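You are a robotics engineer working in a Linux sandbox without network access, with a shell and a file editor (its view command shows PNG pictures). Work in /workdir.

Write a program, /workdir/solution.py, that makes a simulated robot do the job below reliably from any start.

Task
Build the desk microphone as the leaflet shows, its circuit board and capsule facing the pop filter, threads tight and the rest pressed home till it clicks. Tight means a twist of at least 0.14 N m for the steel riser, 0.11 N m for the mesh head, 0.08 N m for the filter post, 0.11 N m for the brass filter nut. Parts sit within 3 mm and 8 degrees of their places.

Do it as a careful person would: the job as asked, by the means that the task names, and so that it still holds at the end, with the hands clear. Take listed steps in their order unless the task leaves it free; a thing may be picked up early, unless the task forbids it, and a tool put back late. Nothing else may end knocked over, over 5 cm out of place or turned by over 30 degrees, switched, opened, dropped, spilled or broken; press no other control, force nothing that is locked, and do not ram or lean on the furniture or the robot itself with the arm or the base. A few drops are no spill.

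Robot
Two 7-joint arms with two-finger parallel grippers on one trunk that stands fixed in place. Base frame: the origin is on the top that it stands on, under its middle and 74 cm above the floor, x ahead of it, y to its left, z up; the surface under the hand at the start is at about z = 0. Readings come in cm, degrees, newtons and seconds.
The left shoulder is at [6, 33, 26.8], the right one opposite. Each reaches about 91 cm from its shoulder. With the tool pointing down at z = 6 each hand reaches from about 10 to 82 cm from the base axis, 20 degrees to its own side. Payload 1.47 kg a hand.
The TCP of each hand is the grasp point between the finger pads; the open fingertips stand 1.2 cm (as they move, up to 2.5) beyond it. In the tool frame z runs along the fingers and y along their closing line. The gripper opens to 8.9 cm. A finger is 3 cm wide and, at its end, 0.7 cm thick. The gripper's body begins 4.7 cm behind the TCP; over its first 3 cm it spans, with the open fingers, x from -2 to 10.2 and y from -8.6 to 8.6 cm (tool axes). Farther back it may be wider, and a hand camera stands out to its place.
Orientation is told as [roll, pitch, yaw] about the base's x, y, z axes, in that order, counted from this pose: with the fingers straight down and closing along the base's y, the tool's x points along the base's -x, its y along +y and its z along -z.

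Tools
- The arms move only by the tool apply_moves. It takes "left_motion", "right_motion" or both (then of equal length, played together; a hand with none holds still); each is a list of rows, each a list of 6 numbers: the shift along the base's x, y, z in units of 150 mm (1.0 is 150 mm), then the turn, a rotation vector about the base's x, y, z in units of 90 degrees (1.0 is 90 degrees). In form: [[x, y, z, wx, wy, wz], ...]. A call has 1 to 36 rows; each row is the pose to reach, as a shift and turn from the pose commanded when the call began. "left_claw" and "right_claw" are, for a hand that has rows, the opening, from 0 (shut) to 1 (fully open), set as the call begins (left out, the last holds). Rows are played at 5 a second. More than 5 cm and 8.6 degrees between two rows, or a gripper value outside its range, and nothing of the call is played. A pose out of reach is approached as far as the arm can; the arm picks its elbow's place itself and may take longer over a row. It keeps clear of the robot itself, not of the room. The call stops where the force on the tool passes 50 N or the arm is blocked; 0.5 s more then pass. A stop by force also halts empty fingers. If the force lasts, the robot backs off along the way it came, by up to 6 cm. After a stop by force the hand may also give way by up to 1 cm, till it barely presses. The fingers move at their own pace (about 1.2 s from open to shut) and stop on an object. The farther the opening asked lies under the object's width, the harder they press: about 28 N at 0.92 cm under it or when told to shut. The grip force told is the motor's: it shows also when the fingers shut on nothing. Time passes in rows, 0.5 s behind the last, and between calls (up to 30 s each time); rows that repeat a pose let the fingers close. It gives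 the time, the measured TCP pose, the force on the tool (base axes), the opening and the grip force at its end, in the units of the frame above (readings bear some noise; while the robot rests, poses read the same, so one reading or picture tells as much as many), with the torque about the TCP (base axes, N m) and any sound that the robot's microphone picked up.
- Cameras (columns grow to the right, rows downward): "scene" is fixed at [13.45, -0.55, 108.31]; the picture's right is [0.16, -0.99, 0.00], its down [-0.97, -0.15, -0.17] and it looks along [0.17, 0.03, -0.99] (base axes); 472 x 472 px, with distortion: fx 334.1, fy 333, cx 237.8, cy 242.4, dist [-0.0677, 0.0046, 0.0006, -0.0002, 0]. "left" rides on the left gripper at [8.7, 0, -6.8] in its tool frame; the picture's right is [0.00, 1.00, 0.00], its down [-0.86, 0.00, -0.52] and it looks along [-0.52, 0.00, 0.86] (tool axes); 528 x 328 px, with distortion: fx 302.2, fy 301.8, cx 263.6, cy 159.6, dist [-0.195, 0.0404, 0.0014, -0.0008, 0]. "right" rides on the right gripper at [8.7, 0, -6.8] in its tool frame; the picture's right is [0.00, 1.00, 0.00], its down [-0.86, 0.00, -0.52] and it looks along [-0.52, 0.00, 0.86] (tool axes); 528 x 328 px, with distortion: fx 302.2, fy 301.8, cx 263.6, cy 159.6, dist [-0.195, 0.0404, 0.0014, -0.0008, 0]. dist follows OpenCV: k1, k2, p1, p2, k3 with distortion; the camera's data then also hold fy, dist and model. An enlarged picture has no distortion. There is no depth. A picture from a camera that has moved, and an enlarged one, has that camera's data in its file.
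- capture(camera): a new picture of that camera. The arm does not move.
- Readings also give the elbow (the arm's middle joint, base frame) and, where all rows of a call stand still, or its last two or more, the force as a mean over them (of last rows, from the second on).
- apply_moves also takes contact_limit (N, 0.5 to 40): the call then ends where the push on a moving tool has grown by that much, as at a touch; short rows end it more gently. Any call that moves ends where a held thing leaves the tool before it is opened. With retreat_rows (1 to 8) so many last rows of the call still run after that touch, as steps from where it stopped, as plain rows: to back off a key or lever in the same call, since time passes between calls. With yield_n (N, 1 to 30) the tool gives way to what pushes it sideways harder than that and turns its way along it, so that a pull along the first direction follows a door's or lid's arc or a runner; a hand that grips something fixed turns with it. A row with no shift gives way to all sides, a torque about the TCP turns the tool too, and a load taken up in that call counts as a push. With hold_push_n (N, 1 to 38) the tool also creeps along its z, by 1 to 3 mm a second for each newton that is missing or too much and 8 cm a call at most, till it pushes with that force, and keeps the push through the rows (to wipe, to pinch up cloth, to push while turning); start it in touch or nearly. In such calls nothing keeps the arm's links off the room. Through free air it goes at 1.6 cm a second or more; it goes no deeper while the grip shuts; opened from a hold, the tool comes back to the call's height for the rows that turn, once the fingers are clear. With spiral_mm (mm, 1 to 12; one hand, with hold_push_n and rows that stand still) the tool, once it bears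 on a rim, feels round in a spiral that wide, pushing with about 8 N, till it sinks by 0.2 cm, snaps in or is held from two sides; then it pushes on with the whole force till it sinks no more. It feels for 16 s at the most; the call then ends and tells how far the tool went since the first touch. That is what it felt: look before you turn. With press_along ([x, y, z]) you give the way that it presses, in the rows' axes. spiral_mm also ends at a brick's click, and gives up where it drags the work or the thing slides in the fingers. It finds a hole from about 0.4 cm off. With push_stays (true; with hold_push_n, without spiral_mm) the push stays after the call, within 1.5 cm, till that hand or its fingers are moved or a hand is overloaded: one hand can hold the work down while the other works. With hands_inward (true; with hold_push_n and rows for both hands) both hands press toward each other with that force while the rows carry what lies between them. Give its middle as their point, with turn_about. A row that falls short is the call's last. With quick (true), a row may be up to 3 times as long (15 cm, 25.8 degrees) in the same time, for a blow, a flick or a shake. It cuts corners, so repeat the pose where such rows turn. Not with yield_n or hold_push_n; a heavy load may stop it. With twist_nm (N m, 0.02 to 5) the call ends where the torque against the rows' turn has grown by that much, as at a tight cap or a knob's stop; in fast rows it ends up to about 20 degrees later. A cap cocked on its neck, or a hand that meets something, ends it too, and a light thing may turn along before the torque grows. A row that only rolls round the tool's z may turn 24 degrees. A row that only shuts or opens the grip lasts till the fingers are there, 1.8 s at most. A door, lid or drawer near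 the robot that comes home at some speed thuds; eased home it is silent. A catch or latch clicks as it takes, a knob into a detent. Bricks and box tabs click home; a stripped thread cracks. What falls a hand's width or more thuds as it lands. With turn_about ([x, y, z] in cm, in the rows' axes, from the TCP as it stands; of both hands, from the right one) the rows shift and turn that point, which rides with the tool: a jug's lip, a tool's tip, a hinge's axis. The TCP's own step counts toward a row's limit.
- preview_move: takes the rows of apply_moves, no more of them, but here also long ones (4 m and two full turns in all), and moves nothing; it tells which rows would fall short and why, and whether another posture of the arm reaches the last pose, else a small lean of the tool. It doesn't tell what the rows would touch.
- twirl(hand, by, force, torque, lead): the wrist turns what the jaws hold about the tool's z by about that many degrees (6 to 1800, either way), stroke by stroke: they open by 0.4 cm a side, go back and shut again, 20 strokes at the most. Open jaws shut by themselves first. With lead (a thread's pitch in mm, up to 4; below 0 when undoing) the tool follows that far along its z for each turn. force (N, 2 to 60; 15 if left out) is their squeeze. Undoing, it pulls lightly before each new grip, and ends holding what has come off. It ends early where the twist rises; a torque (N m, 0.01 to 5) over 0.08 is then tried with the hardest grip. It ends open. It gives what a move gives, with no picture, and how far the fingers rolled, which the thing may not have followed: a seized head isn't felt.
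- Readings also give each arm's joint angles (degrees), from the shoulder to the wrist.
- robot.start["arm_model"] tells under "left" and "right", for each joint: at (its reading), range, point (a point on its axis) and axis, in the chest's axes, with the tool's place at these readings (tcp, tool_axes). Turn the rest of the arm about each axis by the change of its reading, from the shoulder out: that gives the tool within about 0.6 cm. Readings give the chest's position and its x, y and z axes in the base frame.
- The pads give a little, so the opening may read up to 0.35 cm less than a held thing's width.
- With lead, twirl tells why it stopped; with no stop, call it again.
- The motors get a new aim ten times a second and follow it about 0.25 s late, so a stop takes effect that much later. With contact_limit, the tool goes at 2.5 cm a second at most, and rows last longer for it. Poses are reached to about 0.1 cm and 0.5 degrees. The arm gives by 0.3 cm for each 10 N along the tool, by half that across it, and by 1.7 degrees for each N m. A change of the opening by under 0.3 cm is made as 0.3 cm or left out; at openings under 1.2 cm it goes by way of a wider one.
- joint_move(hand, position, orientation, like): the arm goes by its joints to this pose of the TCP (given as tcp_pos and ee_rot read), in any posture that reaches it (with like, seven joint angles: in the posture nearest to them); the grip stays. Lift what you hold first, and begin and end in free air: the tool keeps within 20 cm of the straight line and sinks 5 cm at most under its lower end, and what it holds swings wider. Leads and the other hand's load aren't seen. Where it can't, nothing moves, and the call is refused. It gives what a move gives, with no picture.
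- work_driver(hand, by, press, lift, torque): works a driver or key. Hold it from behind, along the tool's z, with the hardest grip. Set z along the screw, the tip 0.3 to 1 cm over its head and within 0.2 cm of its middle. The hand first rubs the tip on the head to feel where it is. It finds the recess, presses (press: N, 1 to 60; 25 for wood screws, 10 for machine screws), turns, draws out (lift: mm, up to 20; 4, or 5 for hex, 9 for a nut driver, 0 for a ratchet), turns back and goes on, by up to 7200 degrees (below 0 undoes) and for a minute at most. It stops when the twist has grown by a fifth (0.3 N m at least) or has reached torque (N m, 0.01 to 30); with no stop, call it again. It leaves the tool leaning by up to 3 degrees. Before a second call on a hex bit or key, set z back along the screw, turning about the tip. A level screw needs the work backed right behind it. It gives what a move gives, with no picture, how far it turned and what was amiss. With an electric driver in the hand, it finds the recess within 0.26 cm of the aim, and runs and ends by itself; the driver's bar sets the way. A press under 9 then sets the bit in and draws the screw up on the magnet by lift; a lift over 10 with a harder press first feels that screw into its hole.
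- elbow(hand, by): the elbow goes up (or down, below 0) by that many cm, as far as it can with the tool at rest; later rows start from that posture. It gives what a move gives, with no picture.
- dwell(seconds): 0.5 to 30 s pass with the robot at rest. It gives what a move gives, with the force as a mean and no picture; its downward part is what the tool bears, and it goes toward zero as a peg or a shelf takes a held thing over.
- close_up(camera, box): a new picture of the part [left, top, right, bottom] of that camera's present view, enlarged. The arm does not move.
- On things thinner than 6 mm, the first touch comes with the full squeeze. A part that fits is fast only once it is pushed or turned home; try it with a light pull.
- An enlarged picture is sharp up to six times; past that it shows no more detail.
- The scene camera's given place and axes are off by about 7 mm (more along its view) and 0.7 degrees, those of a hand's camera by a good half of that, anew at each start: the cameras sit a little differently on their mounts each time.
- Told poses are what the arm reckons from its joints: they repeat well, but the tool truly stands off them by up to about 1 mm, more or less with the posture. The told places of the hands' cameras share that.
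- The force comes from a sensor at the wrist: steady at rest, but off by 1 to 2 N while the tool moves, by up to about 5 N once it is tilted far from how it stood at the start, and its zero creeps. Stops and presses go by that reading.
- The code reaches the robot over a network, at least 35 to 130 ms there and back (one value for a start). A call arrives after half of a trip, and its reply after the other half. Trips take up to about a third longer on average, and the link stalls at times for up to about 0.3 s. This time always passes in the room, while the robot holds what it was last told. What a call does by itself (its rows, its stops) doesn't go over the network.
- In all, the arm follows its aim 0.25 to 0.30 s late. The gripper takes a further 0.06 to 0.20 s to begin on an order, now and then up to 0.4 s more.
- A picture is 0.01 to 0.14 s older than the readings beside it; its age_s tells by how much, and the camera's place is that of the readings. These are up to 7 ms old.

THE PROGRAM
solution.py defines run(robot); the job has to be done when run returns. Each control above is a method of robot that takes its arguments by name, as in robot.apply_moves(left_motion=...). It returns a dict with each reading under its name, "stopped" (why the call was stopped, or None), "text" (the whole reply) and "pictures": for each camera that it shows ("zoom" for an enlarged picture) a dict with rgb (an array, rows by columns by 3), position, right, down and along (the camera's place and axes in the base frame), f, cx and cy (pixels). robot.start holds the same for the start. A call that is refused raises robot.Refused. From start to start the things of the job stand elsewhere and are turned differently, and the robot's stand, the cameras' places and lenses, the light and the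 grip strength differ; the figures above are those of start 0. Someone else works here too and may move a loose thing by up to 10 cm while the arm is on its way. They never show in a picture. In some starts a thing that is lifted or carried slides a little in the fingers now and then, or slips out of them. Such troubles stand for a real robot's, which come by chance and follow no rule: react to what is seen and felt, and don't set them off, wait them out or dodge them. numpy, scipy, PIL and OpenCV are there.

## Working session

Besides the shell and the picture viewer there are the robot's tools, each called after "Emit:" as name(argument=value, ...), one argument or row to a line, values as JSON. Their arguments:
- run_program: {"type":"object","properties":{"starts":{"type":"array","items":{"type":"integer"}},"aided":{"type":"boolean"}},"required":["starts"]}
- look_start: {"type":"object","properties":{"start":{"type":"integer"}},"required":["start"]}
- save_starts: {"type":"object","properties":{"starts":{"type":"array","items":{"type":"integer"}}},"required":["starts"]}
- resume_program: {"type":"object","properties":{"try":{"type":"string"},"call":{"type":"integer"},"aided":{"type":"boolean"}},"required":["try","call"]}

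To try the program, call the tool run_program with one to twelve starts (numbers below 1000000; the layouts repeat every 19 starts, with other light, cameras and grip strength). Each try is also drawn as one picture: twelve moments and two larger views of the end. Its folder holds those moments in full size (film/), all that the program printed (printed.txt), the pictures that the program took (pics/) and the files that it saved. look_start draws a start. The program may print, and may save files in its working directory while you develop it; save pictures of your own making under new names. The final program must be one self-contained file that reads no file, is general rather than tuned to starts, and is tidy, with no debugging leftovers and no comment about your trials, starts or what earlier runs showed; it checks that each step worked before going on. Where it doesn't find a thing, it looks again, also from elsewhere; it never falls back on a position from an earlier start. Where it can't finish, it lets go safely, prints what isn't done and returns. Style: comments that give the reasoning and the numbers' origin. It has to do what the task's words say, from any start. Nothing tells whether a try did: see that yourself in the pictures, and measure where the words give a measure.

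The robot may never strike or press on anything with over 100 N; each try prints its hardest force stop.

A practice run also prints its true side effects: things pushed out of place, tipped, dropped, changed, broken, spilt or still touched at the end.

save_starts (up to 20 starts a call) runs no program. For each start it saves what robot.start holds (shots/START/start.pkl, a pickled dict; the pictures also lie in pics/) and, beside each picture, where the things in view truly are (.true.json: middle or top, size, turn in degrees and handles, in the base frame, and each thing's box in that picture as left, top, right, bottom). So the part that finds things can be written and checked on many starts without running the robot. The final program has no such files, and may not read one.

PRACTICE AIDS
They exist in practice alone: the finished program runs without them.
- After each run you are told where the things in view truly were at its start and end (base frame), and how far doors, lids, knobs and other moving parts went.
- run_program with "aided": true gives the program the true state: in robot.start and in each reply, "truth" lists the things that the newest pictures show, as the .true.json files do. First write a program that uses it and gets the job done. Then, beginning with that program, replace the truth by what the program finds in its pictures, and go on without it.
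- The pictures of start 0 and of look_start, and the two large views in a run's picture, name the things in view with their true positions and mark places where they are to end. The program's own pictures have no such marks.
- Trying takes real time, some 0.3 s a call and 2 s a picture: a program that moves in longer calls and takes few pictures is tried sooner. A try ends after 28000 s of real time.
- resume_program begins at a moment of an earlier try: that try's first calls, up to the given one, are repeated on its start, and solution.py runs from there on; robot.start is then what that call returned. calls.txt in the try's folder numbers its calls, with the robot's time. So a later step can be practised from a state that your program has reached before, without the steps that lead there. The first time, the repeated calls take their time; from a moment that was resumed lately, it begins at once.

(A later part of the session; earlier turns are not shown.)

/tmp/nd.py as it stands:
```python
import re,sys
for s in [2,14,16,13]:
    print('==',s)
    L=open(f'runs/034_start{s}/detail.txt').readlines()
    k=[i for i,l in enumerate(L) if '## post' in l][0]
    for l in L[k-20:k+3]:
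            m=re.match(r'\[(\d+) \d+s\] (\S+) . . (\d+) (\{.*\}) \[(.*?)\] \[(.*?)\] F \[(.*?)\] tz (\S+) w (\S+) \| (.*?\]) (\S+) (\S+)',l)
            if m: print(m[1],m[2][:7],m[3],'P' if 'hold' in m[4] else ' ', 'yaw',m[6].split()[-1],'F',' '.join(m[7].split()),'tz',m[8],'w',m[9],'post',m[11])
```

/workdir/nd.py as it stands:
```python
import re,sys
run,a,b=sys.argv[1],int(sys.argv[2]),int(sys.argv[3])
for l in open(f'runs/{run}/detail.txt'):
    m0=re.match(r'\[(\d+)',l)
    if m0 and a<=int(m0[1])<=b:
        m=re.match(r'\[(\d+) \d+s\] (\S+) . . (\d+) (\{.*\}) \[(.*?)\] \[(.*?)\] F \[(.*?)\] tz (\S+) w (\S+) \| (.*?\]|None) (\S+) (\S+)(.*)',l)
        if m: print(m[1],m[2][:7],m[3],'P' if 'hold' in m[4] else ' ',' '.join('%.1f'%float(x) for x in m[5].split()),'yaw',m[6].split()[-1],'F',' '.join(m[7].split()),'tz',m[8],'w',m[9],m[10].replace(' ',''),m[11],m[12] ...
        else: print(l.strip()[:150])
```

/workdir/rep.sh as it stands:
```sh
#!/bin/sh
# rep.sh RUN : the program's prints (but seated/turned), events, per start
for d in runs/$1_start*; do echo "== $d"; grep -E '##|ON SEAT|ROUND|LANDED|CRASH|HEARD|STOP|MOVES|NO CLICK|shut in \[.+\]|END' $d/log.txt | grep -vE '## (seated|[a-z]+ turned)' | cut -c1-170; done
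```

View /tmp/m.png

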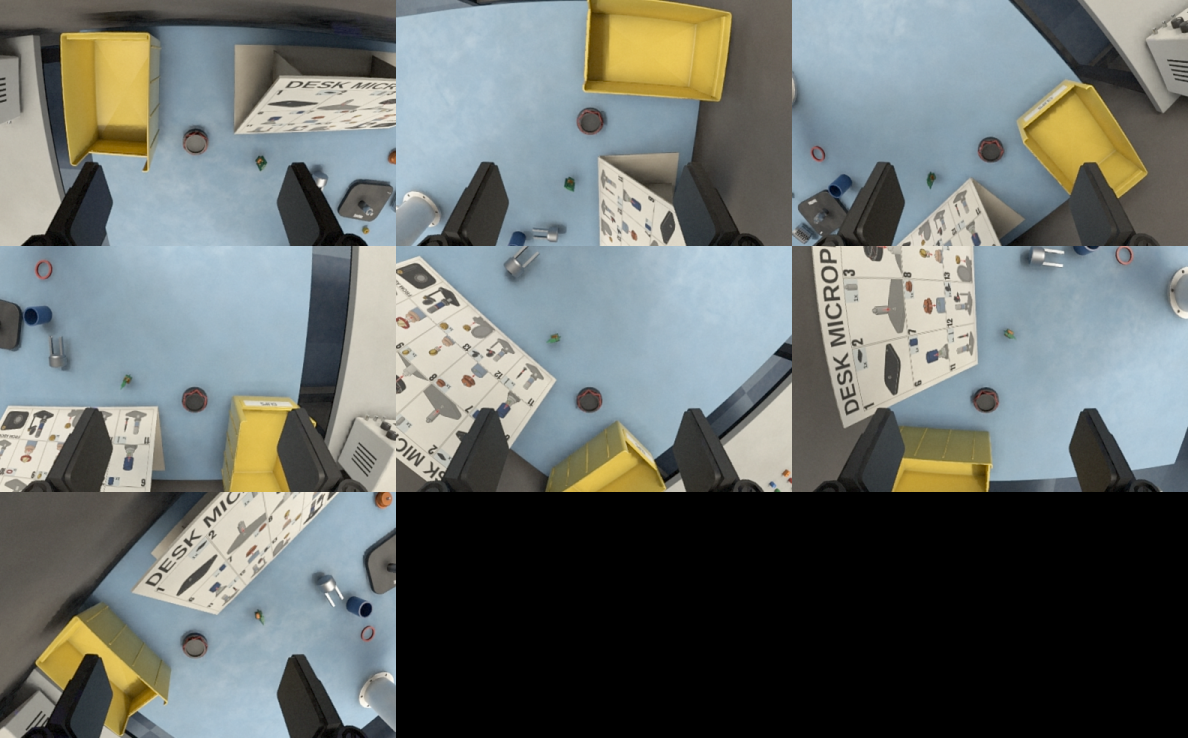

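Emit:
run_program(
  starts=[88,89,90,91,92,93,94,98,99,104,105,106],
  aided=true,
)

```text
start 88: the program ran to its end; ended at 1567 s after 890 calls; force stops 0; side effects: none; picture: runs/052_start88/film.png
truly, at the start (base frame, cm): cast microphone foot middle [33.4, -4.0, 1.4], turned -94.0 degrees; circuit board middle [47.3, -1.0, 2.0], turned 101.0 degrees; blue body sleeve middle [37.5, 15.1, 2.5], turned 9.0 degrees; red trim ring middle [38.5, -28.8, 0.3], turned -75.0 degrees; pop filter middle [56.8, -33.9, 3.9], turned 60.0 degrees; steel riser middle [26.4, -22.5, 1.1], turned 39.0 degrees; shock mount middle [55.0, -6.3, 1.3], turned -9.0 degrees; microphone frame middle [48.5, 8.2, 2.0], turned 72.0 degrees; copper capsule deck middle [20.9, -7.4, 1.4], turned 159.0 degrees; gold capsule middle [37.5, -19.9, 0.7], turned 51.0 degrees; mesh head middle [44.1, -9.0, 2.1], turned -92.0 degrees; filter post middle [49.2, -16.4, 7.2], turned -94.0 degrees; brass filter nut middle [40.0, -51.8, 0.7], turned -52.0 degrees; leaflet middle [67.1, 19.9, 13.3], turned -89.0 degrees; solder station heat knob middle [63.0, -54.1, 2.8], turned to 0.0 degrees (shut 0.0, open 270.0); solder station middle [70.2, -60.2, 6.8], turned -100.0 degrees
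truly, at the end (base frame, cm): cast microphone foot middle [33.4, -4.0, 1.4], turned -94.0 degrees; blue body sleeve middle [32.5, -2.1, 11.8], turned -85.0 degrees; red trim ring middle [32.5, -2.1, 14.9], turned -170.0 degrees; pop filter middle [33.6, -10.1, 17.7], turned -94.0 degrees; steel riser middle [32.6, -2.1, 4.1], turned -92.0 degrees; shock mount middle [32.6, -2.1, 6.9], turned -104.0 degrees; microphone frame middle [32.6, -2.1, 10.6], turned -94.0 degrees; copper capsule deck middle [32.6, -2.1, 15.3], turned 64.0 degrees; mesh head middle [32.6, -2.1, 17.9], turned -138.0 degrees; filter post middle [37.5, -10.3, 8.8], turned -99.0 degrees; brass filter nut middle [37.5, -10.3, 15.6], turned -25.0 degrees
truly, parts that move: solder station heat knob turns from 0 (shut) to 270 (open) degrees: 0 at the start, 0 to 0 on the way, 0 at the end

start 89: the program ran to its end; ended at 1516 s after 908 calls; force stops 0; side effects: none; picture: runs/052_start89/film.png
truly, at the start (base frame, cm): cast microphone foot middle [41.1, 6.7, 1.4], turned -17.0 degrees; circuit board middle [21.4, -1.5, 2.0], turned 165.0 degrees; blue body sleeve middle [23.5, 43.0, 2.5], turned 6.0 degrees; red trim ring middle [16.7, -21.7, 0.3], turned 23.0 degrees; pop filter middle [28.6, -27.4, 3.9], turned 30.0 degrees; steel riser middle [43.7, 24.4, 1.1], turned 159.0 degrees; shock mount middle [41.1, 35.1, 1.3], turned 51.0 degrees; microphone frame middle [30.6, 29.9, 2.0], turned 31.0 degrees; copper capsule deck middle [24.6, 16.8, 1.4], turned 67.0 degrees; gold capsule middle [29.9, -8.5, 0.7], turned 122.0 degrees; mesh head middle [49.1, -20.5, 2.1], turned -112.0 degrees; filter post middle [53.6, -9.7, 7.2], turned -110.0 degrees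; brass filter nut middle [21.2, 4.1, 0.7], turned -83.0 degrees; leaflet middle [66.7, 25.8, 13.3], turned -90.0 degrees
truly, at the end (base frame, cm): cast microphone foot middle [41.1, 6.7, 1.4], turned -17.0 degrees; blue body sleeve middle [39.0, 6.3, 11.8], turned -11.0 degrees; red trim ring middle [39.0, 6.3, 14.9], turned 5.0 degrees; pop filter middle [47.1, 5.6, 17.7], turned -16.0 degrees; steel riser middle [39.0, 6.3, 4.1], turned 171.0 degrees; shock mount middle [39.0, 6.3, 6.9], turned 35.0 degrees; microphone frame middle [39.0, 6.3, 10.6], turned 163.0 degrees; copper capsule deck middle [39.0, 6.3, 15.3], turned 51.0 degrees; gold capsule middle [39.0, 6.3, 17.8], turned 164.0 degrees; mesh head middle [39.0, 6.3, 17.9], turned -60.0 degrees; filter post middle [48.1, 9.4, 8.8], turned -68.0 degrees; brass filter nut middle [48.1, 9.4, 15.6], turned 88.0 degrees
truly, parts that move: solder station heat knob turns from 0 (shut) to 270 (open) degrees: 0 at the start, 0 to 0 on the way, 0 at the end

start 90: the program ran to its end; ended at 1683 s after 964 calls; force stops 0; side effects: none; picture: runs/052_start90/film.png
truly, at the start (base frame, cm): cast microphone foot middle [41.9, -0.4, 1.4], turned 175.0 degrees; circuit board middle [42.0, 10.5, 2.0], turned 28.0 degrees; blue body sleeve middle [22.9, 10.7, 2.5], turned -112.0 degrees; red trim ring middle [22.5, -34.4, 0.3], turned 178.0 degrees; pop filter middle [38.7, -20.0, 3.9], turned -164.0 degrees; steel riser middle [18.0, -2.3, 1.1], turned 83.0 degrees; shock mount middle [25.9, 41.7, 1.3], turned -147.0 degrees; microphone frame middle [45.1, 17.7, 2.0], turned -129.0 degrees; copper capsule deck middle [22.2, -12.5, 1.4], turned 18.0 degrees; gold capsule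 middle [49.1, -15.3, 0.7], turned -66.0 degrees; mesh head middle [27.0, -24.4, 2.1], turned -93.0 degrees; filter post middle [55.8, -2.0, 7.2], turned -113.0 degrees; brass filter nut middle [56.7, -27.7, 0.7], turned 164.0 degrees; leaflet middle [63.5, 25.3, 13.3], turned -88.0 degrees
truly, at the end (base frame, cm): cast microphone foot middle [42.0, -0.4, 1.4], turned 175.0 degrees; blue body sleeve middle [44.0, 0.4, 11.8], turned 62.0 degrees; red trim ring middle [44.0, 0.4, 14.9], turned 112.0 degrees; pop filter middle [35.9, -0.5, 17.7], turned 175.0 degrees; shock mount middle [43.9, 0.4, 6.9], turned 88.0 degrees; microphone frame middle [43.9, 0.4, 10.6], turned -6.0 degrees; copper capsule deck middle [43.9, 0.4, 15.3], turned -171.0 degrees; gold capsule middle [43.9, 0.4, 17.8], turned -6.0 degrees; mesh head middle [43.9, 0.4, 17.9], turned 72.0 degrees; filter post middle [35.6, -4.4, 8.8], turned 61.0 degrees; brass filter nut middle [35.6, -4.4, 15.6], turned -114.0 degrees
truly, parts that move: solder station heat knob turns from 0 (shut) to 270 (open) degrees: 0 at the start, 0 to 0 on the way, 0 at the end

start 91: the program ran to its end; ended at 1600 s after 908 calls; force stops 0; side effects: none; picture: runs/052_start91/film.png
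truly, at the start (base frame, cm): cast microphone foot middle [39.4, 1.2, 1.4], turned -156.0 degrees; circuit board middle [36.6, 35.2, 2.0], turned 179.0 degrees; blue body sleeve middle [38.4, 51.7, 2.5], turned 53.0 degrees; red trim ring middle [18.2, 10.4, 0.3], turned 125.0 degrees; pop filter middle [22.9, -29.6, 3.9], turned -12.0 degrees; steel riser middle [27.2, 19.5, 1.1], turned -7.0 degrees; shock mount middle [15.0, 22.1, 1.3], turned 118.0 degrees; microphone frame middle [40.9, 25.4, 2.0], turned 94.0 degrees; copper capsule deck middle [24.5, -16.5, 1.4], turned -60.0 degrees; gold capsule middle [46.6, -23.0, 0.7], turned -83.0 degrees; mesh head middle [14.8, -23.9, 2.1], turned 37.0 degrees; filter post middle [52.3, -12.8, 7.2], turned -57.0 degrees; brass filter nut middle [26.5, -9.5, 0.7], turned 81.0 degrees; leaflet middle [64.0, 17.4, 13.3], turned -93.0 degrees
truly, at the end (base frame, cm): cast microphone foot middle [39.4, 1.2, 1.4], turned -157.0 degrees; blue body sleeve middle [40.8, 2.9, 11.8], turned -104.0 degrees; red trim ring middle [40.8, 2.9, 14.9], turned -31.0 degrees; pop filter middle [34.2, -1.8, 17.7], turned -156.0 degrees; steel riser middle [40.8, 2.9, 4.1], turned -75.0 degrees; shock mount middle [40.8, 2.9, 6.9], turned -131.0 degrees; microphone frame middle [40.8, 2.9, 10.6], turned 23.0 degrees; copper capsule deck middle [40.8, 2.9, 15.3], turned 164.0 degrees; mesh head middle [40.8, 2.9, 17.9], turned 21.0 degrees; filter post middle [35.8, -5.4, 8.8], turned -34.0 degrees; brass filter nut middle [35.8, -5.4, 15.6], turned 77.0 degrees
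truly, parts that move: solder station heat knob turns from 0 (shut) to 270 (open) degrees: 0 at the start, 0 to 0 on the way, 0 at the end

start 92: the program ran to its end; ended at 1910 s after 1134 calls; force stops 0; side effects: none; picture: runs/052_start92/film.png
truly, at the start (base frame, cm): cast microphone foot middle [31.4, -3.7, 1.4], turned -138.0 degrees; circuit board middle [23.9, 18.7, 2.0], turned 77.0 degrees; blue body sleeve middle [35.2, 20.5, 2.5], turned 84.0 degrees; red trim ring middle [25.3, -28.6, 0.3], turned -110.0 degrees; pop filter middle [48.7, -16.8, 3.9], turned 104.0 degrees; steel riser middle [48.4, 2.2, 1.1], turned -149.0 degrees; shock mount middle [41.6, 28.8, 1.3], turned -58.0 degrees; microphone frame middle [21.8, 33.6, 2.0], turned -26.0 degrees; copper capsule deck middle [33.0, -26.8, 1.4], turned 74.0 degrees; gold capsule middle [43.8, -26.0, 0.7], turned 94.0 degrees; mesh head middle [64.3, -8.8, 2.1], turned 75.0 degrees; filter post middle [55.1, -6.8, 7.2], turned -83.0 degrees; brass filter nut middle [28.9, -20.1, 0.7], turned -36.0 degrees; solder station heat knob middle [63.0, -44.1, 2.8], turned to 0.0 degrees (shut 0.0, open 270.0); solder station middle [70.2, -50.2, 6.8], turned -100.0 degrees; leaflet middle [67.9, 25.9, 13.3], turned -90.0 degrees
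truly, at the end (base frame, cm): cast microphone foot middle [31.4, -3.7, 1.4], turned -137.0 degrees; blue body sleeve middle [32.1, -1.6, 11.8], turned -54.0 degrees; red trim ring middle [32.1, -1.6, 14.9], turned 112.0 degrees; pop filter middle [27.4, -8.2, 17.7], turned -137.0 degrees; steel riser middle [32.1, -1.6, 4.1], turned 52.0 degrees; shock mount middle [32.1, -1.6, 6.9], turned 164.0 degrees; microphone frame middle [32.1, -1.6, 10.6], turned 43.0 degrees; copper capsule deck middle [32.1, -1.6, 15.3], turned -62.0 degrees; mesh head middle [32.1, -1.6, 17.9], turned 70.0 degrees; filter post middle [30.2, -11.0, 8.8], turned -101.0 degrees; brass filter nut middle [30.2, -11.0, 15.6], turned -21.0 degrees
truly, parts that move: solder station heat knob turns from 0 (shut) to 270 (open) degrees: 0 at the start, 0 to 0 on the way, 0 at the end

start 93: the program ran to its end; ended at 1683 s after 984 calls; force stops 0; side effects: none; picture: runs/052_start93/film.png
truly, at the start (base frame, cm): cast microphone foot middle [24.4, 9.2, 1.4], turned 3.0 degrees; circuit board middle [17.0, 24.1, 2.0], turned 0.0 degrees; blue body sleeve middle [9.2, 7.4, 2.5], turned -33.0 degrees; red trim ring middle [38.3, 6.3, 0.3], turned -65.0 degrees; pop filter middle [48.2, -23.1, 3.9], turned 130.0 degrees; steel riser middle [41.8, -0.1, 1.1], turned 174.0 degrees; shock mount middle [49.5, 33.2, 1.3], turned 142.0 degrees; microphone frame middle [38.1, 18.9, 2.0], turned -28.0 degrees; copper capsule deck middle [23.1, -2.7, 1.4], turned -21.0 degrees; gold capsule middle [31.3, -4.5, 0.7], turned 44.0 degrees; mesh head middle [8.9, -8.0, 2.1], turned -77.0 degrees; filter post middle [48.1, -6.3, 7.2], turned -122.0 degrees; brass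 filter nut middle [49.0, -40.5, 0.7], turned 136.0 degrees; leaflet middle [67.0, 16.5, 13.3], turned -93.0 degrees
truly, at the end (base frame, cm): cast microphone foot middle [24.4, 9.2, 1.4], turned 3.0 degrees; blue body sleeve middle [22.6, 8.2, 11.8], turned -34.0 degrees; red trim ring middle [22.5, 8.2, 14.9], turned -70.0 degrees; pop filter middle [30.3, 10.3, 17.7], turned 3.0 degrees; steel riser middle [22.5, 8.2, 4.1], turned 155.0 degrees; shock mount middle [22.5, 8.2, 6.9], turned 144.0 degrees; microphone frame middle [22.5, 8.2, 10.6], turned -177.0 degrees; copper capsule deck middle [22.5, 8.2, 15.3], turned -18.0 degrees; gold capsule middle [22.5, 8.2, 17.8], turned 3.0 degrees; mesh head middle [22.5, 8.2, 17.9], turned 24.0 degrees; filter post middle [30.0, 14.1, 8.8], turned -28.0 degrees; brass filter nut middle [30.0, 14.1, 15.6], turned -128.0 degrees
truly, parts that move: solder station heat knob turns from 0 (shut) to 270 (open) degrees: 0 at the start, 0 to 0 on the way, 0 at the end

start 94: the program ran to its end; ended at 1711 s after 975 calls; force stops 0; side effects: none; picture: runs/052_start94/film.png
truly, at the start (base frame, cm): cast microphone foot middle [20.5, -1.2, 1.4], turned -5.0 degrees; circuit board middle [34.2, 28.0, 2.0], turned 169.0 degrees; blue body sleeve middle [34.7, 11.7, 2.5], turned 63.0 degrees; red trim ring middle [19.9, -32.9, 0.3], turned 170.0 degrees; steel riser middle [14.6, 15.1, 1.1], turned -159.0 degrees; shock mount middle [34.9, 36.6, 1.3], turned 161.0 degrees; microphone frame middle [34.4, -5.8, 2.0], turned -56.0 degrees; copper capsule deck middle [43.2, -13.6, 1.4], turned -110.0 degrees; gold capsule middle [36.5, 4.6, 0.7], turned -103.0 degrees; mesh head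 middle [10.1, -19.6, 2.1], turned -12.0 degrees; filter post middle [26.6, -24.3, 7.2], turned -86.0 degrees; brass filter nut middle [24.6, -14.5, 0.7], turned -4.0 degrees; leaflet middle [58.5, 14.9, 13.3], turned -90.0 degrees; parts bin middle [56.0, 55.0, 6.3], turned -93.0 degrees
truly, at the end (base frame, cm): cast microphone foot middle [20.5, -1.2, 1.4], turned -5.0 degrees; blue body sleeve middle [18.5, -2.0, 11.8], turned 57.0 degrees; red trim ring middle [18.5, -2.1, 14.9], turned 85.0 degrees; pop filter middle [26.5, -1.0, 17.7], turned -5.0 degrees; shock mount middle [18.5, -2.0, 6.9], turned 156.0 degrees; microphone frame middle [18.5, -2.0, 10.6], turned 175.0 degrees; copper capsule deck middle [18.5, -2.0, 15.3], turned -116.0 degrees; mesh head middle [18.5, -2.0, 17.9], turned -47.0 degrees; filter post middle [26.8, 2.8, 8.8], turned 68.0 degrees; brass filter nut middle [26.8, 2.8, 15.6], turned -29.0 degrees
truly, parts that move: solder station heat knob turns from 0 (shut) to 270 (open) degrees: 0 at the start, 0 to 0 on the way, 0 at the end

start 98: the program ran to its end; ended at 1619 s after 932 calls; force stops 0; side effects: none; picture: runs/052_start98/film.png
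truly, at the start (base frame, cm): cast microphone foot middle [36.4, 3.0, 1.4], turned 11.0 degrees; circuit board middle [46.6, 22.0, 2.0], turned 3.0 degrees; blue body sleeve middle [40.7, 40.5, 2.5], turned 154.0 degrees; red trim ring middle [8.7, -5.5, 0.3], turned 137.0 degrees; pop filter middle [38.7, -19.4, 3.9], turned 115.0 degrees; steel riser middle [18.8, 11.3, 1.1], turned 11.0 degrees; shock mount middle [34.9, 29.5, 1.3], turned -44.0 degrees; microphone frame middle [20.8, -2.8, 2.0], turned 64.0 degrees; copper capsule deck middle [53.6, -4.2, 1.4], turned 50.0 degrees; gold capsule middle [39.6, -27.6, 0.7], turned 169.0 degrees; mesh head middle [61.8, -4.2, 2.1], turned 28.0 degrees; filter post middle [45.3, -9.3, 7.2], turned -94.0 degrees; brass filter nut middle [29.3, -10.9, 0.7], turned -114.0 degrees; leaflet middle [63.2, 29.2, 13.3], turned -96.0 degrees
truly, at the end (base frame, cm): cast microphone foot middle [36.3, 2.7, 1.4], turned 10.0 degrees; blue body sleeve middle [34.6, 1.4, 11.8], turned 163.0 degrees; red trim ring middle [34.6, 1.5, 14.9], turned -169.0 degrees; pop filter middle [42.1, 4.4, 17.7], turned 10.0 degrees; steel riser middle [34.6, 1.4, 4.1], turned 68.0 degrees; shock mount middle [34.6, 1.4, 6.9], turned -35.0 degrees; microphone frame middle [34.6, 1.4, 10.6], turned 9.0 degrees; copper capsule deck middle [34.6, 1.4, 15.3], turned 58.0 degrees; mesh head middle [34.6, 1.4, 17.9], turned -179.0 degrees; filter post middle [41.3, 8.2, 8.8], turned 6.0 degrees; brass filter nut middle [41.3, 8.2, 15.6], turned 27.0 degrees
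truly, parts that move: solder station heat knob turns from 0 (shut) to 270 (open) degrees: 0 at the start, 0 to 0 on the way, 0 at the end

start 99: the program ran to its end; ended at 1784 s after 1062 calls; force stops 0; side effects: none; picture: runs/052_start99/film.png
truly, at the start (base frame, cm): cast microphone foot middle [20.1, -3.8, 1.4], turned 120.0 degrees; circuit board middle [33.1, 5.0, 2.0], turned 164.0 degrees; blue body sleeve middle [38.3, 27.9, 2.5], turned 168.0 degrees; red trim ring middle [46.6, -23.3, 0.3], turned 134.0 degrees; steel riser middle [31.8, -27.8, 1.1], turned -70.0 degrees; shock mount middle [16.8, 23.9, 1.3], turned 42.0 degrees; microphone frame middle [39.9, -12.8, 2.0], turned 166.0 degrees; copper capsule deck middle [42.7, 10.4, 1.4], turned -59.0 degrees; gold capsule middle [54.8, -13.5, 0.7], turned 15.0 degrees; mesh head middle [15.3, -25.4, 2.1], turned 127.0 degrees; filter post middle [38.6, -20.9, 7.2], turned -59.0 degrees; brass filter nut middle [33.5, -18.9, 0.7], turned 89.0 degrees; leaflet middle [64.5, 14.1, 13.3], turned -101.0 degrees; solder station heat knob middle [63.0, -54.1, 2.8], turned to 0.0 degrees (shut 0.0, open 270.0); solder station middle [70.2, -60.2, 6.8], turned -100.0 degrees
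truly, at the end (base frame, cm): cast microphone foot middle [20.0, -3.8, 1.4], turned 119.0 degrees; blue body sleeve middle [21.8, -5.0, 11.8], turned -73.0 degrees; red trim ring middle [21.8, -5.1, 14.9], turned -107.0 degrees; pop filter middle [16.5, 1.0, 17.7], turned 120.0 degrees; shock mount middle [21.8, -5.0, 6.9], turned 161.0 degrees; microphone frame middle [21.8, -5.0, 10.6], turned -61.0 degrees; copper capsule deck middle [21.8, -5.0, 15.3], turned 60.0 degrees; gold capsule middle [21.8, -5.0, 17.8], turned 120.0 degrees; mesh head middle [21.8, -5.0, 17.9], turned 128.0 degrees; filter post middle [13.1, -1.0, 8.8], turned 170.0 degrees; brass filter nut middle [13.1, -1.0, 15.6], turned 89.0 degrees
truly, parts that move: solder station heat knob turns from 0 (shut) to 270 (open) degrees: 0 at the start, 0 to 0 on the way, 0 at the end

start 104: the program ran to its end; ended at 2136 s after 1210 calls; force stops 0; side effects: none; picture: runs/052_start104/film.png
truly, at the start (base frame, cm): cast microphone foot middle [17.3, -13.1, 1.4], turned -12.0 degrees; circuit board middle [32.5, 8.3, 2.0], turned -14.0 degrees; blue body sleeve middle [44.7, 40.3, 2.5], turned 61.0 degrees; red trim ring middle [21.7, -26.6, 0.3], turned -137.0 degrees; pop filter middle [24.4, -34.9, 3.9], turned -74.0 degrees; steel riser middle [45.6, -14.3, 1.1], turned 86.0 degrees; shock mount middle [18.6, 14.7, 1.3], turned 78.0 degrees; microphone frame middle [11.5, 0.6, 2.0], turned -86.0 degrees; copper capsule deck middle [11.4, -25.3, 1.4], turned 85.0 degrees; gold capsule middle [44.5, -32.2, 0.7], turned -129.0 degrees; filter post middle [41.9, -24.8, 7.2], turned -74.0 degrees; brass filter nut middle [30.5, -18.2, 0.7], turned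 -62.0 degrees; leaflet middle [63.2, 10.6, 13.3], turned -90.0 degrees; solder station heat knob middle [58.0, -54.1, 2.8], turned to 0.0 degrees (shut 0.0, open 270.0); solder station middle [65.2, -60.2, 6.8], turned -100.0 degrees
truly, at the end (base frame, cm): cast microphone foot middle [17.3, -13.1, 1.4], turned -12.0 degrees; blue body sleeve middle [15.2, -13.7, 11.8], turned 14.0 degrees; red trim ring middle [15.2, -13.7, 14.9], turned -109.0 degrees; pop filter middle [23.3, -13.7, 17.7], turned -11.0 degrees; steel riser middle [15.3, -13.7, 4.1], turned -133.0 degrees; shock mount middle [15.3, -13.7, 6.9], turned 66.0 degrees; microphone frame middle [15.3, -13.7, 10.6], turned 169.0 degrees; copper capsule deck middle [15.3, -13.7, 15.3], turned 172.0 degrees; mesh head middle [15.3, -13.7, 17.9], turned -42.0 degrees; filter post middle [24.0, -9.8, 8.8], turned 24.0 degrees; brass filter nut middle [24.0, -9.8, 15.6], turned -112.0 degrees
truly, parts that move: solder station heat knob turns from 0 (shut) to 270 (open) degrees: 0 at the start, 0 to 0 on the way, 0 at the end

start 105: the program ran to its end; ended at 1683 s after 918 calls; force stops 0; side effects: none; picture: runs/052_start105/film.png
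truly, at the start (base frame, cm): cast microphone foot middle [28.2, 2.2, 1.4], turned -106.0 degrees; circuit board middle [33.9, 36.4, 2.0], turned -161.0 degrees; blue body sleeve middle [27.7, 43.7, 2.5], turned -161.0 degrees; pop filter middle [49.8, -2.5, 3.9], turned -164.0 degrees; steel riser middle [15.7, 25.8, 1.1], turned -159.0 degrees; shock mount middle [38.8, 20.3, 1.3], turned 71.0 degrees; microphone frame middle [24.0, 19.7, 2.0], turned -57.0 degrees; copper capsule deck middle [25.7, -32.0, 1.4], turned -88.0 degrees; gold capsule middle [43.0, -35.9, 0.7], turned -169.0 degrees; mesh head middle [14.5, -11.0, 2.1], turned 86.0 degrees; filter post middle [39.0, -14.7, 7.2], turned -80.0 degrees; brass filter nut middle [29.2, -25.1, 0.7], turned -172.0 degrees; solder station heat knob middle [58.0, -49.1, 2.8], turned to 0.0 degrees (shut 0.0, open 270.0); solder station middle [65.2, -55.2, 6.8], turned -100.0 degrees; leaflet middle [61.5, 28.3, 13.3], turned -91.0 degrees
truly, at the end (base frame, cm): cast microphone foot middle [28.2, 2.2, 1.4], turned -107.0 degrees; blue body sleeve middle [27.8, 4.2, 11.8], turned 92.0 degrees; red trim ring middle [27.9, 4.3, 14.9], turned 22.0 degrees; pop filter middle [27.2, -3.8, 17.7], turned -106.0 degrees; steel riser middle [27.9, 4.3, 4.1], turned -80.0 degrees; shock mount middle [27.9, 4.3, 6.9], turned -35.0 degrees; microphone frame middle [27.9, 4.3, 10.6], turned -106.0 degrees; copper capsule deck middle [27.9, 4.3, 15.3], turned 165.0 degrees; mesh head middle [27.9, 4.3, 17.9], turned 71.0 degrees; filter post middle [31.0, -4.8, 8.8], turned -87.0 degrees; brass filter nut middle [31.0, -4.8, 15.6], turned -26.0 degrees
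truly, parts that move: solder station heat knob turns from 0 (shut) to 270 (open) degrees: 0 at the start, 0 to 0 on the way, 0 at the end

start 106: the program ran to its end; ended at 1561 s after 950 calls; force stops 0; side effects: none; picture: runs/052_start106/film.png
truly, at the start (base frame, cm): cast microphone foot middle [17.1, 9.2, 1.4], turned 160.0 degrees; circuit board middle [44.0, 16.5, 2.0], turned -58.0 degrees; blue body sleeve middle [39.5, 32.4, 2.5], turned -42.0 degrees; red trim ring middle [36.6, -8.8, 0.3], turned 144.0 degrees; pop filter middle [10.4, -20.5, 3.9], turned -160.0 degrees; steel riser middle [31.6, 26.8, 1.1], turned -151.0 degrees; shock mount middle [21.5, -9.5, 1.3], turned 135.0 degrees; microphone frame middle [47.3, 5.3, 2.0], turned 74.0 degrees; copper capsule deck middle [34.5, 0.6, 1.4], turned -24.0 degrees; gold capsule middle [36.4, -33.2, 0.7], turned 172.0 degrees; mesh head middle [55.9, -16.1, 2.1], turned -14.0 degrees; filter post middle [42.8, -16.6, 7.2], turned -124.0 degrees; brass filter nut middle [29.8, -20.0, 0.7], turned 11.0 degrees; solder station heat knob middle [63.0, -54.1, 2.8], turned to 0.0 degrees (shut 0.0, open 270.0); leaflet middle [67.2, 14.4, 13.3], turned -89.0 degrees; solder station middle [70.2, -60.2, 6.8], turned -100.0 degrees
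truly, at the end (base frame, cm): cast microphone foot middle [17.1, 9.1, 1.4], turned 160.0 degrees; blue body sleeve middle [19.2, 9.4, 11.8], turned 125.0 degrees; red trim ring middle [19.2, 9.4, 14.9], turned -15.0 degrees; pop filter middle [11.2, 10.5, 17.7], turned 161.0 degrees; steel riser middle [19.2, 9.4, 4.1], turned -6.0 degrees; shock mount middle [19.2, 9.4, 6.9], turned -64.0 degrees; microphone frame middle [19.2, 9.4, 10.6], turned 160.0 degrees; mesh head middle [19.2, 9.4, 17.9], turned -22.0 degrees; filter post middle [10.0, 6.8, 8.8], turned -93.0 degrees; brass filter nut middle [10.0, 6.8, 15.6], turned 131.0 degrees
truly, parts that move: solder station heat knob turns from 0 (shut) to 270 (open) degrees: 0 at the start, 0 to 0 on the way, 0 at the end
```

```bash
cd /workdir; sed -i "s/grep -vE '## (seated|\[a-z\]+ turned)'/grep -vE 'MOVES filter.*make_fast|STOP.*left the tool'/" rep.sh; ./rep.sh 052; grep -h -E "turned (riser|head|post|nut)" runs/052_*/log.txt | awk '{printf "%s %s %s; ", $4,$5,$7} END {print ""}'
```

```text
== runs/052_start104
[131 240s]    shut in ['frame', 'deck']
[137 257s] ## Setback: the deck has been moved.
[189 359s]    MOVES riser [45.6, -14.3, 1.1] -> [46.6, -23.1, 1.1] tilt 90 take
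[192 363s] ## Setback: the jaws missed the riser.
[337 629s] ## Setback: the frame slipped out of the fingers.
[375 701s] ## Setback: the frame lies otherwise than it seemed.
[457 841s] ## Setback: the sleeve slipped out of the fingers.
[548 998s] ## Setback: the deck slipped out of the fingers.
[592 1075s] ## Setback: the deck slipped out of the fingers.
[605 1094s] ## Setback: the deck lies otherwise than it seemed.
[803 1448s] ## Setback: the right arm didn't get to where it was sent.
[816 1475s]    ON SEAT head True [15.2, -13.7, 18.2]
[1210 2136s] END real 2242 s cpu 157 s 230 views
== runs/052_start105
[51 98s] ## Setback: the left arm can't take the riser that way.
[56 130s] ## Setback: the right arm can't take the riser that way.
[58 135s] ## Setback: the right arm can't take the riser that way.
[469 870s]    MOVES ring [31.9, -45.0, 0.3] -> [23.9, -47.7, 0.3] tilt 0 take
[472 875s] ## Setback: the jaws missed the ring.
[918 1683s] END real 1850 s cpu 135 s 138 views
== runs/052_start106
[269 446s] ## Setback: the sleeve slipped out of the fingers.
[950 1561s] END real 1799 s cpu 101 s 128 views
== runs/052_start88
[47 68s]    shut in ['capsule', 'head']
[890 1567s] END real 1721 s cpu 88 s 128 views
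== runs/052_start89
[908 1516s] END real 1691 s cpu 85 s 123 views
== runs/052_start90
[385 685s] ## Setback: the capsule slipped out of the fingers.
[429 758s] ## Setback: the capsule has been moved.
[964 1683s] END real 1847 s cpu 118 s 152 views
== runs/052_start91
[62 103s]    HEARD heard: thud put_down/carry
[63 105s] ## Setback: the riser slipped out of the fingers.
[65 106s]    MOVES riser [28.5, 21.0, 2.7] -> [30.6, 22.0, 1.2] tilt 89 search/withdraw
[173 320s] ## Setback: the mount slipped out of the fingers.
[289 526s] ## Setback: the board slipped out of the fingers.
[908 1600s] END real 1751 s cpu 98 s 138 views
== runs/052_start92
[362 587s] ## Setback: the filter has been moved.
[461 745s] ## Setback: a move of the right arm was refused (it found no way there; nothing moved).
[465 756s] ## Setback: the left arm can't take the head that way.
[753 1288s] ## Setback: the filter doesn't go in.
[863 1474s] ## Setback: the filter doesn't go in.
[1134 1910s] END real 2188 s cpu 101 s 180 views
== runs/052_start93
[59 93s] ## Setback: the riser slipped out of the fingers.
[277 469s] ## Setback: the right arm can't take the board that way.
[386 642s] ## Setback: the capsule slipped out of the fingers.
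[406 674s]    MOVES ring [38.3, 6.3, 0.3] -> [37.0, 6.8, 0.3] tilt 0 put_down/carry
[407 676s] ## Setback: the capsule slipped out of the fingers.
[449 758s] ## Setback: the capsule slipped out of the fingers.
[475 806s] ## Setback: the capsule slipped out of the fingers.
[984 1683s] END real 1816 s cpu 102 s 157 views
== runs/052_start94
[79 126s]    shut in ['head']
[82 151s] ## Setback: the left arm can't take the head that way.
[84 156s] ## Setback: the left arm can't take the head that way.
[241 457s]    MOVES frame [34.4, -5.8, 2.0] -> [41.5, -5.5, 2.0] tilt 90 take
[242 460s]    MOVES frame [41.5, -5.5, 2.0] -> [43.4, -5.4, 1.9] tilt 90 take
[245 465s] ## Setback: the jaws missed the frame.
[975 1710s] END real 1866 s cpu 112 s 155 views
== runs/052_start98
[57 87s]    MOVES riser [18.8, 11.3, 1.1] -> [13.2, 7.5, 1.1] tilt 90 take
[60 91s] ## Setback: the jaws missed the riser.
[397 694s]    MOVES sleeve [34.7, 1.7, 11.8] -> [34.7, 1.3, 11.8] tilt 1 build_in/insert
[397 694s]    MOVES frame [34.7, 1.7, 10.6] -> [34.7, 1.3, 10.6] tilt 1 build_in/insert
[397 694s]    MOVES deck [34.7, 1.7, 15.3] -> [34.7, 1.2, 15.4] tilt 1 build_in/insert
[451 815s] ## Setback: the ring slipped out of the fingers.
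[932 1619s] END real 1843 s cpu 95 s 139 views
== runs/052_start99
[45 66s]    shut in ['head']
[104 187s] ## Setback: the riser slipped out of the fingers.
[124 214s] ## Setback: the riser slipped out of the fingers.
[144 244s]    HEARD heard: thud put_down/carry
[145 246s] ## Setback: the riser slipped out of the fingers.
[163 286s]    MOVES riser [37.4, -23.2, 1.1] -> [37.0, -23.5, 1.1] tilt 90 put_down/carry
[188 321s] ## Setback: the riser slipped out of the fingers.
[600 1005s] ## Setback: the head slipped out of the fingers.
[1062 1784s] END real 1987 s cpu 138 s 170 views
riser 1078 0.230; head 936 0.180; post 1121 0.190; nut 2201 0.190; riser 1072 0.220; head 1082 0.180; post 1101 0.180; nut 2210 0.190; riser 1077 0.200; head 1082 0.180; post 1129 0.170; nut 2153 0.170; riser 1071 0.200; head 1082 0.190; post 1131 0.160; nut 2228 0.170; riser 1074 0.210; head 1082 0.190; post 1086 0.190; nut 2162 0.160; riser 1078 0.240; head 1083 0.190; post 1092 0.180; nut 2207 0.170; riser 1080 0.200; head 1082 0.190; post 1096 0.180; nut 2222 0.190; riser 1071 0.200; head 1082 0.190; post 1125 0.180; nut 2224 0.200; riser 1073 0.210; head 1081 0.190; post 1118 0.180; nut 2195 0.160; riser 1075 0.220; head 1082 0.180; post 1095 0.180; nut 2242 0.180; riser 1071 0.220; head 1084 0.190; post 1126 0.160; nut 2243 0.170; riser 1089 0.250; head 1083 0.190; post 1117 0.190; nut 2247 0.220; 
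```

```bash
cd /workdir && awk '/TAKE filter/{f=1} f' runs/052_start92/log.txt | head -50 | cut -c1-165; python3 nd.py 052_start104 800 804 | cut -c1-200; grep -n "TAKE capsule" -A9 runs/052_start98/log.txt | tail -9 | cut -c1-150; python3 nd.py 052_start98 392 402 | cut -c1-200
```

```text
[650 1100s] TAKE filter left next_grips at [ 49.5 -16.7   6.3] yaw 14 lean 0 w 0.56/2.36
[660 1114s]    confirm filter True 2 1.32 [ 0.14 -0.03  0.05] tilt 0.1/0 yaw 0.3
[663 1121s]    taken w 0.56 [ 0.14 -0.01  0.06] tilt 0.1/0 yaw 0.3
[667 1131s]    foot 0.56 [0.23 0.12 0.06] tilt 0.3/0 yaw -0.3
[668 1131s]    held 0.49 [0.11 0.08 0.02] tilt 0.6/0 yaw -0.3 -> [-0.09  0.06 -0.01] tilt 2.4/0 yaw -0.3
[670 1135s]    held 0.63 [-0.12  0.01  0.06] tilt 0.6/3 yaw -0.3 -> [-0.12  0.03 -0.01] tilt 0.4/3 yaw -0.3
[671 1135s]    target 0.44 [ 0.25  0.2  -0.03]
[694 1178s]    inserted False in 21 calls; z 2.76 [-0.09  0.09  0.01] tilt 0.5/2 yaw -0.1
[696 1180s]    foot 0.54 [0.22 0.13 0.05] tilt 0.3/0 yaw -0.2
[697 1180s]    held 0.53 [-0.07  0.06 -0.  ] tilt 1.8/0 yaw 0.5 -> [-0.08  0.05  0.05] tilt 2.3/0 yaw 0.5
[699 1184s]    held 0.67 [-0.17 -0.03 -0.01] tilt 0.2/2 yaw -0.3 -> [-0.15  0.02 -0.06] tilt 0.2/2 yaw -0.4
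[700 1184s]    target 0.48 [ 0.28  0.23 -0.05]
[723 1239s]    inserted False in 21 calls; z 2.76 [-0.16  0.09 -0.01] tilt 0.9/3 yaw 0.3
[725 1241s]    foot 0.55 [0.23 0.13 0.05] tilt 0.4/0 yaw -0.3
[726 1241s]    held 0.52 [-0.18  0.05  0.02] tilt 2.4/0 yaw -0.2 -> [-0.16  0.03  0.04] tilt 2.2/0 yaw -0.2
[728 1245s]    held 0.64 [-0.18  0.05 -0.04] tilt 0.4/2 yaw -0.2 -> [-0.17  0.06 -0.07] tilt 0.5/2 yaw -0.2
[729 1245s]    target 0.52 [ 0.28  0.22 -0.06]
[752 1286s]    inserted False in 21 calls; z 2.79 [-0.08  0.07 -0.03] tilt 0.6/3 yaw 0.3
[753 1288s] ## Setback: the filter doesn't go in.
[761 1307s]    put down ['[ 0.    0.1  -0.04] tilt 0.1/0 yaw -0.7[44. 15.  4.]']
[761 1307s] TAKE filter left next_grips at [44.5 15.7  6.3] yaw 54 lean 0 w 0.56/2.36
[771 1316s]    confirm filter True 2 1.26 [0.17 0.05 0.04] tilt 0.1/0 yaw -0.3
[774 1322s]    taken w 0.56 [0.16 0.05 0.05] tilt 0.1/0 yaw -0.3
[777 1330s]    foot 0.57 [0.25 0.13 0.06] tilt 0.5/0 yaw -0.3
[778 1330s]    held 0.56 [0.08 0.08 0.06] tilt 0.7/0 yaw -0.4 -> [-0.12  0.05  0.01] tilt 3.0/0 yaw -0.4
[780 1335s]    held 0.65 [-0.16  0.02  0.03] tilt 0.4/3 yaw -0.3 -> [-0.13  0.02 -0.01] tilt 0.3/3 yaw -0.4
[781 1335s]    target 0.47 [ 0.31  0.21 -0.07]
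[804 1374s]    inserted False in 21 calls; z 2.87 [-0.14  0.07  0.02] tilt 0.2/3 yaw 0.3
[806 1376s]    foot 0.57 [0.16 0.06 0.05] tilt 0.5/0 yaw -0.3
[807 1376s]    held 0.56 [-0.13  0.07 -0.02] tilt 3.0/0 yaw -0.2 -> [-0.17  0.09  0.01] tilt 4.0/0 yaw -0.2
[809 1380s]    held 0.62 [-0.18  0.06 -0.01] tilt 0.2/4 yaw -0.7 -> [-0.15  0.05  0.  ] tilt 0.2/4 yaw -0.6
[810 1380s]    target 0.49 [ 0.25  0.16 -0.07]
[833 1420s]    inserted False in 21 calls; z 2.83 [-0.18  0.02  0.06] tilt 0.2/4 yaw -0.4
[835 1422s]    foot 0.57 [0.2  0.07 0.06] tilt 0.5/0 yaw -0.2
[836 1422s]    held 0.56 [-0.15  0.05  0.04] tilt 3.8/0 yaw 0.0 -> [-0.12  0.05  0.03] tilt 3.5/0 yaw -0.0
[838 1426s]    held 0.64 [-0.11  0.06  0.01] tilt 0.4/3 yaw -0.4 -> [-0.12  0.05  0.02] tilt 0.4/3 yaw -0.4
[839 1426s]    target 0.43 [ 0.21  0.15 -0.07]
[862 1473s]    inserted False in 21 calls; z 2.76 [-0.19  0.1  -0.  ] tilt 0.7/4 yaw -0.4
[863 1474s] ## Setback: the filter doesn't go in.
[871 1493s]    put down ['[ 0.1   0.2  -0.04] tilt 0.1/0 yaw -0.3[44. 21.  4.]']
[871 1493s] TAKE filter left next_grips at [44.5 21.7  6.3] yaw 55 lean 0 w 0.56/2.36
[881 1501s]    confirm filter True 2 1.28 [0.1  0.04 0.04] tilt 0.1/0 yaw -0.1
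[884 1508s]    taken w 0.56 [0.06 0.07 0.05] tilt 0.1/0 yaw -0.1
[888 1517s]    foot 0.57 [0.19 0.07 0.06] tilt 0.5/0 yaw -0.3
[889 1517s]    held 0.51 [0.02 0.13 0.05] tilt 0.7/1 yaw -0.2 -> [-0.04  0.09  0.04] tilt 1.3/0 yaw -0.2
[891 1521s]    held 0.62 [-0.05  0.05  0.06] tilt 0.4/1 yaw -0.2 -> [-0.04  0.05 -0.05] tilt 0.4/1 yaw -0.2
[892 1521s]    target 0.58 [ 0.21  0.14 -0.06]
[900 1540s]    inserted True in 6 calls; z 0.26 [-0.01  0.04 -0.15] tilt 0.3/1 yaw -0.2
[904 1545s]    seated filter -0.5
[904 1545s]    BUILT filter [ 0.36 -0.57  0.52] tilt 0.5/11 yaw 0.7
800 insert 6 P 15.3 -13.8 20.3 yaw -141.3 F -1. -1. 5.4 tz -0.01 w 4.05 [15.3,-13.7,18.2] -41.0 0  
801 insert 3   15.3 -13.8 20.3 yaw -141.3 F -1.1 -1.1 5.5 tz 0.0 w 4.05 [15.3,-13.7,18.2] -41.0 0  
802 build_i 3   15.3 -13.8 20.3 yaw -141.3 F -0.1 1.8 -2.1 tz 0.0 w 4.05 [15.3,-13.8,18.2] -41.0 0  
803 run_dow 26 P 15.3 -13.8 20.3 yaw 71.8 F -0.3 1. 0.9 tz -0.03 w 4.05 [15.3,-13.8,18.2] 172.0 0  stop26 the arm was blocked (arm near the robo
[803 1448s] ## Setback: the right arm didn't get to where it was sent.
804 withdra 1   15.3 -13.8 20.3 yaw 71.9 F -0.2 0.3 0.7 tz -0.01 w 5.24 [15.3,-13.7,18.2] 172.0 0  
91-[376 636s]    confirm capsule True 6 1.20 [-0.05  0.04 -0.01] tilt 0.0/0 yaw -0.1
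92-[379 643s]    taken w 0.92 [-0.03  0.09 -0.01] tilt 0.0/0 yaw -0.0
93-[382 650s]    foot 0.60 [0.05 0.07 0.1 ] tilt 0.1/0 yaw -0.1
94-[383 650s]    held 0.35 [ 0.12  0.07 -0.69] tilt 0.2/1 yaw -0.2 -> [ 0.03  0.07 -0.74] tilt 3.4/1 yaw -0.2
95-[384 650s]    target 0.56 [0.03 0.09 0.04]
96-[397 694s]    MOVES sleeve [34.7, 1.7, 11.8] -> [34.7, 1.3, 11.8] tilt 1 build_in/insert
97-[397 694s]    MOVES frame [34.7, 1.7, 10.6] -> [34.7, 1.3, 10.6] tilt 1 build_in/insert
98-[397 694s]    MOVES deck [34.7, 1.7, 15.3] -> [34.7, 1.2, 15.4] tilt 1 build_in/insert
99-[414 761s]    inserted False in 28 calls; z 0.68 [ 0.05  0.02 -0.59] tilt 3.6/6 yaw -0.8
392 insert 6 P 34.6 2.0 20.4 yaw 101. F -0.4 1.3 3.9 tz -0.01 w 0.92 [34.7,1.8,18.0] 11.0 5  
393 insert 6 P 34.4 2.0 20.4 yaw 101.2 F 3.8 0.9 -0.3 tz 0.0 w 0.92 [34.5,1.8,18.0] 12.0 6  stop6it sank and bears again, or is held from
394 insert 3   34.4 2.0 20.4 yaw 101.1 F 2.3 -0.2 0. tz 0.0 w 0.92 [34.5,1.8,18.0] 12.0 6  
395 insert 10   34.4 2.0 20.3 yaw 101.1 F 0.2 1.2 1. tz 0.0 w 0.92 [34.6,1.8,18.0] 12.0 6  stop2the force on the tool changed by as much
396 insert 6 P 34.4 2.0 20.3 yaw 101.2 F 1.6 1.4 3.8 tz 0.0 w 0.92 [34.6,1.8,18.0] 12.0 6  
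397 insert 6 P 34.5 1.6 20.3 yaw 101.9 F 2.3 9.3 6.1 tz 0.0 w 0.92 [34.7,1.4,18.0] 12.0 6  
398 insert 3   34.5 1.8 20.3 yaw 100.9 F 2.8 8. 1. tz 0.01 w 0.92 [34.6,1.6,17.9] 11.0 6  
399 insert 9   34.5 1.9 20.3 yaw 100.9 F 0.1 2.4 1.9 tz -0.01 w 0.92 [34.6,1.6,18.0] 11.0 5  stop2the force on the tool changed by as much
400 insert 6 P 34.5 1.8 20.3 yaw 100.9 F -0.8 3.8 4.9 tz 0.0 w 0.92 [34.6,1.6,18.0] 11.0 5  
401 insert 6 P 34.3 1.9 20.3 yaw 100.5 F 0.6 -1.2 1.1 tz -0.01 w 0.92 [34.5,1.6,18.0] 11.0 6  stop6it sank and bears again, or is held from
402 insert 3   34.3 1.9 20.3 yaw 100.6 F 0.7 -1.8 0.4 tz -0.01 w 0.92 [34.5,1.6,18.0] 11.0 6  
```

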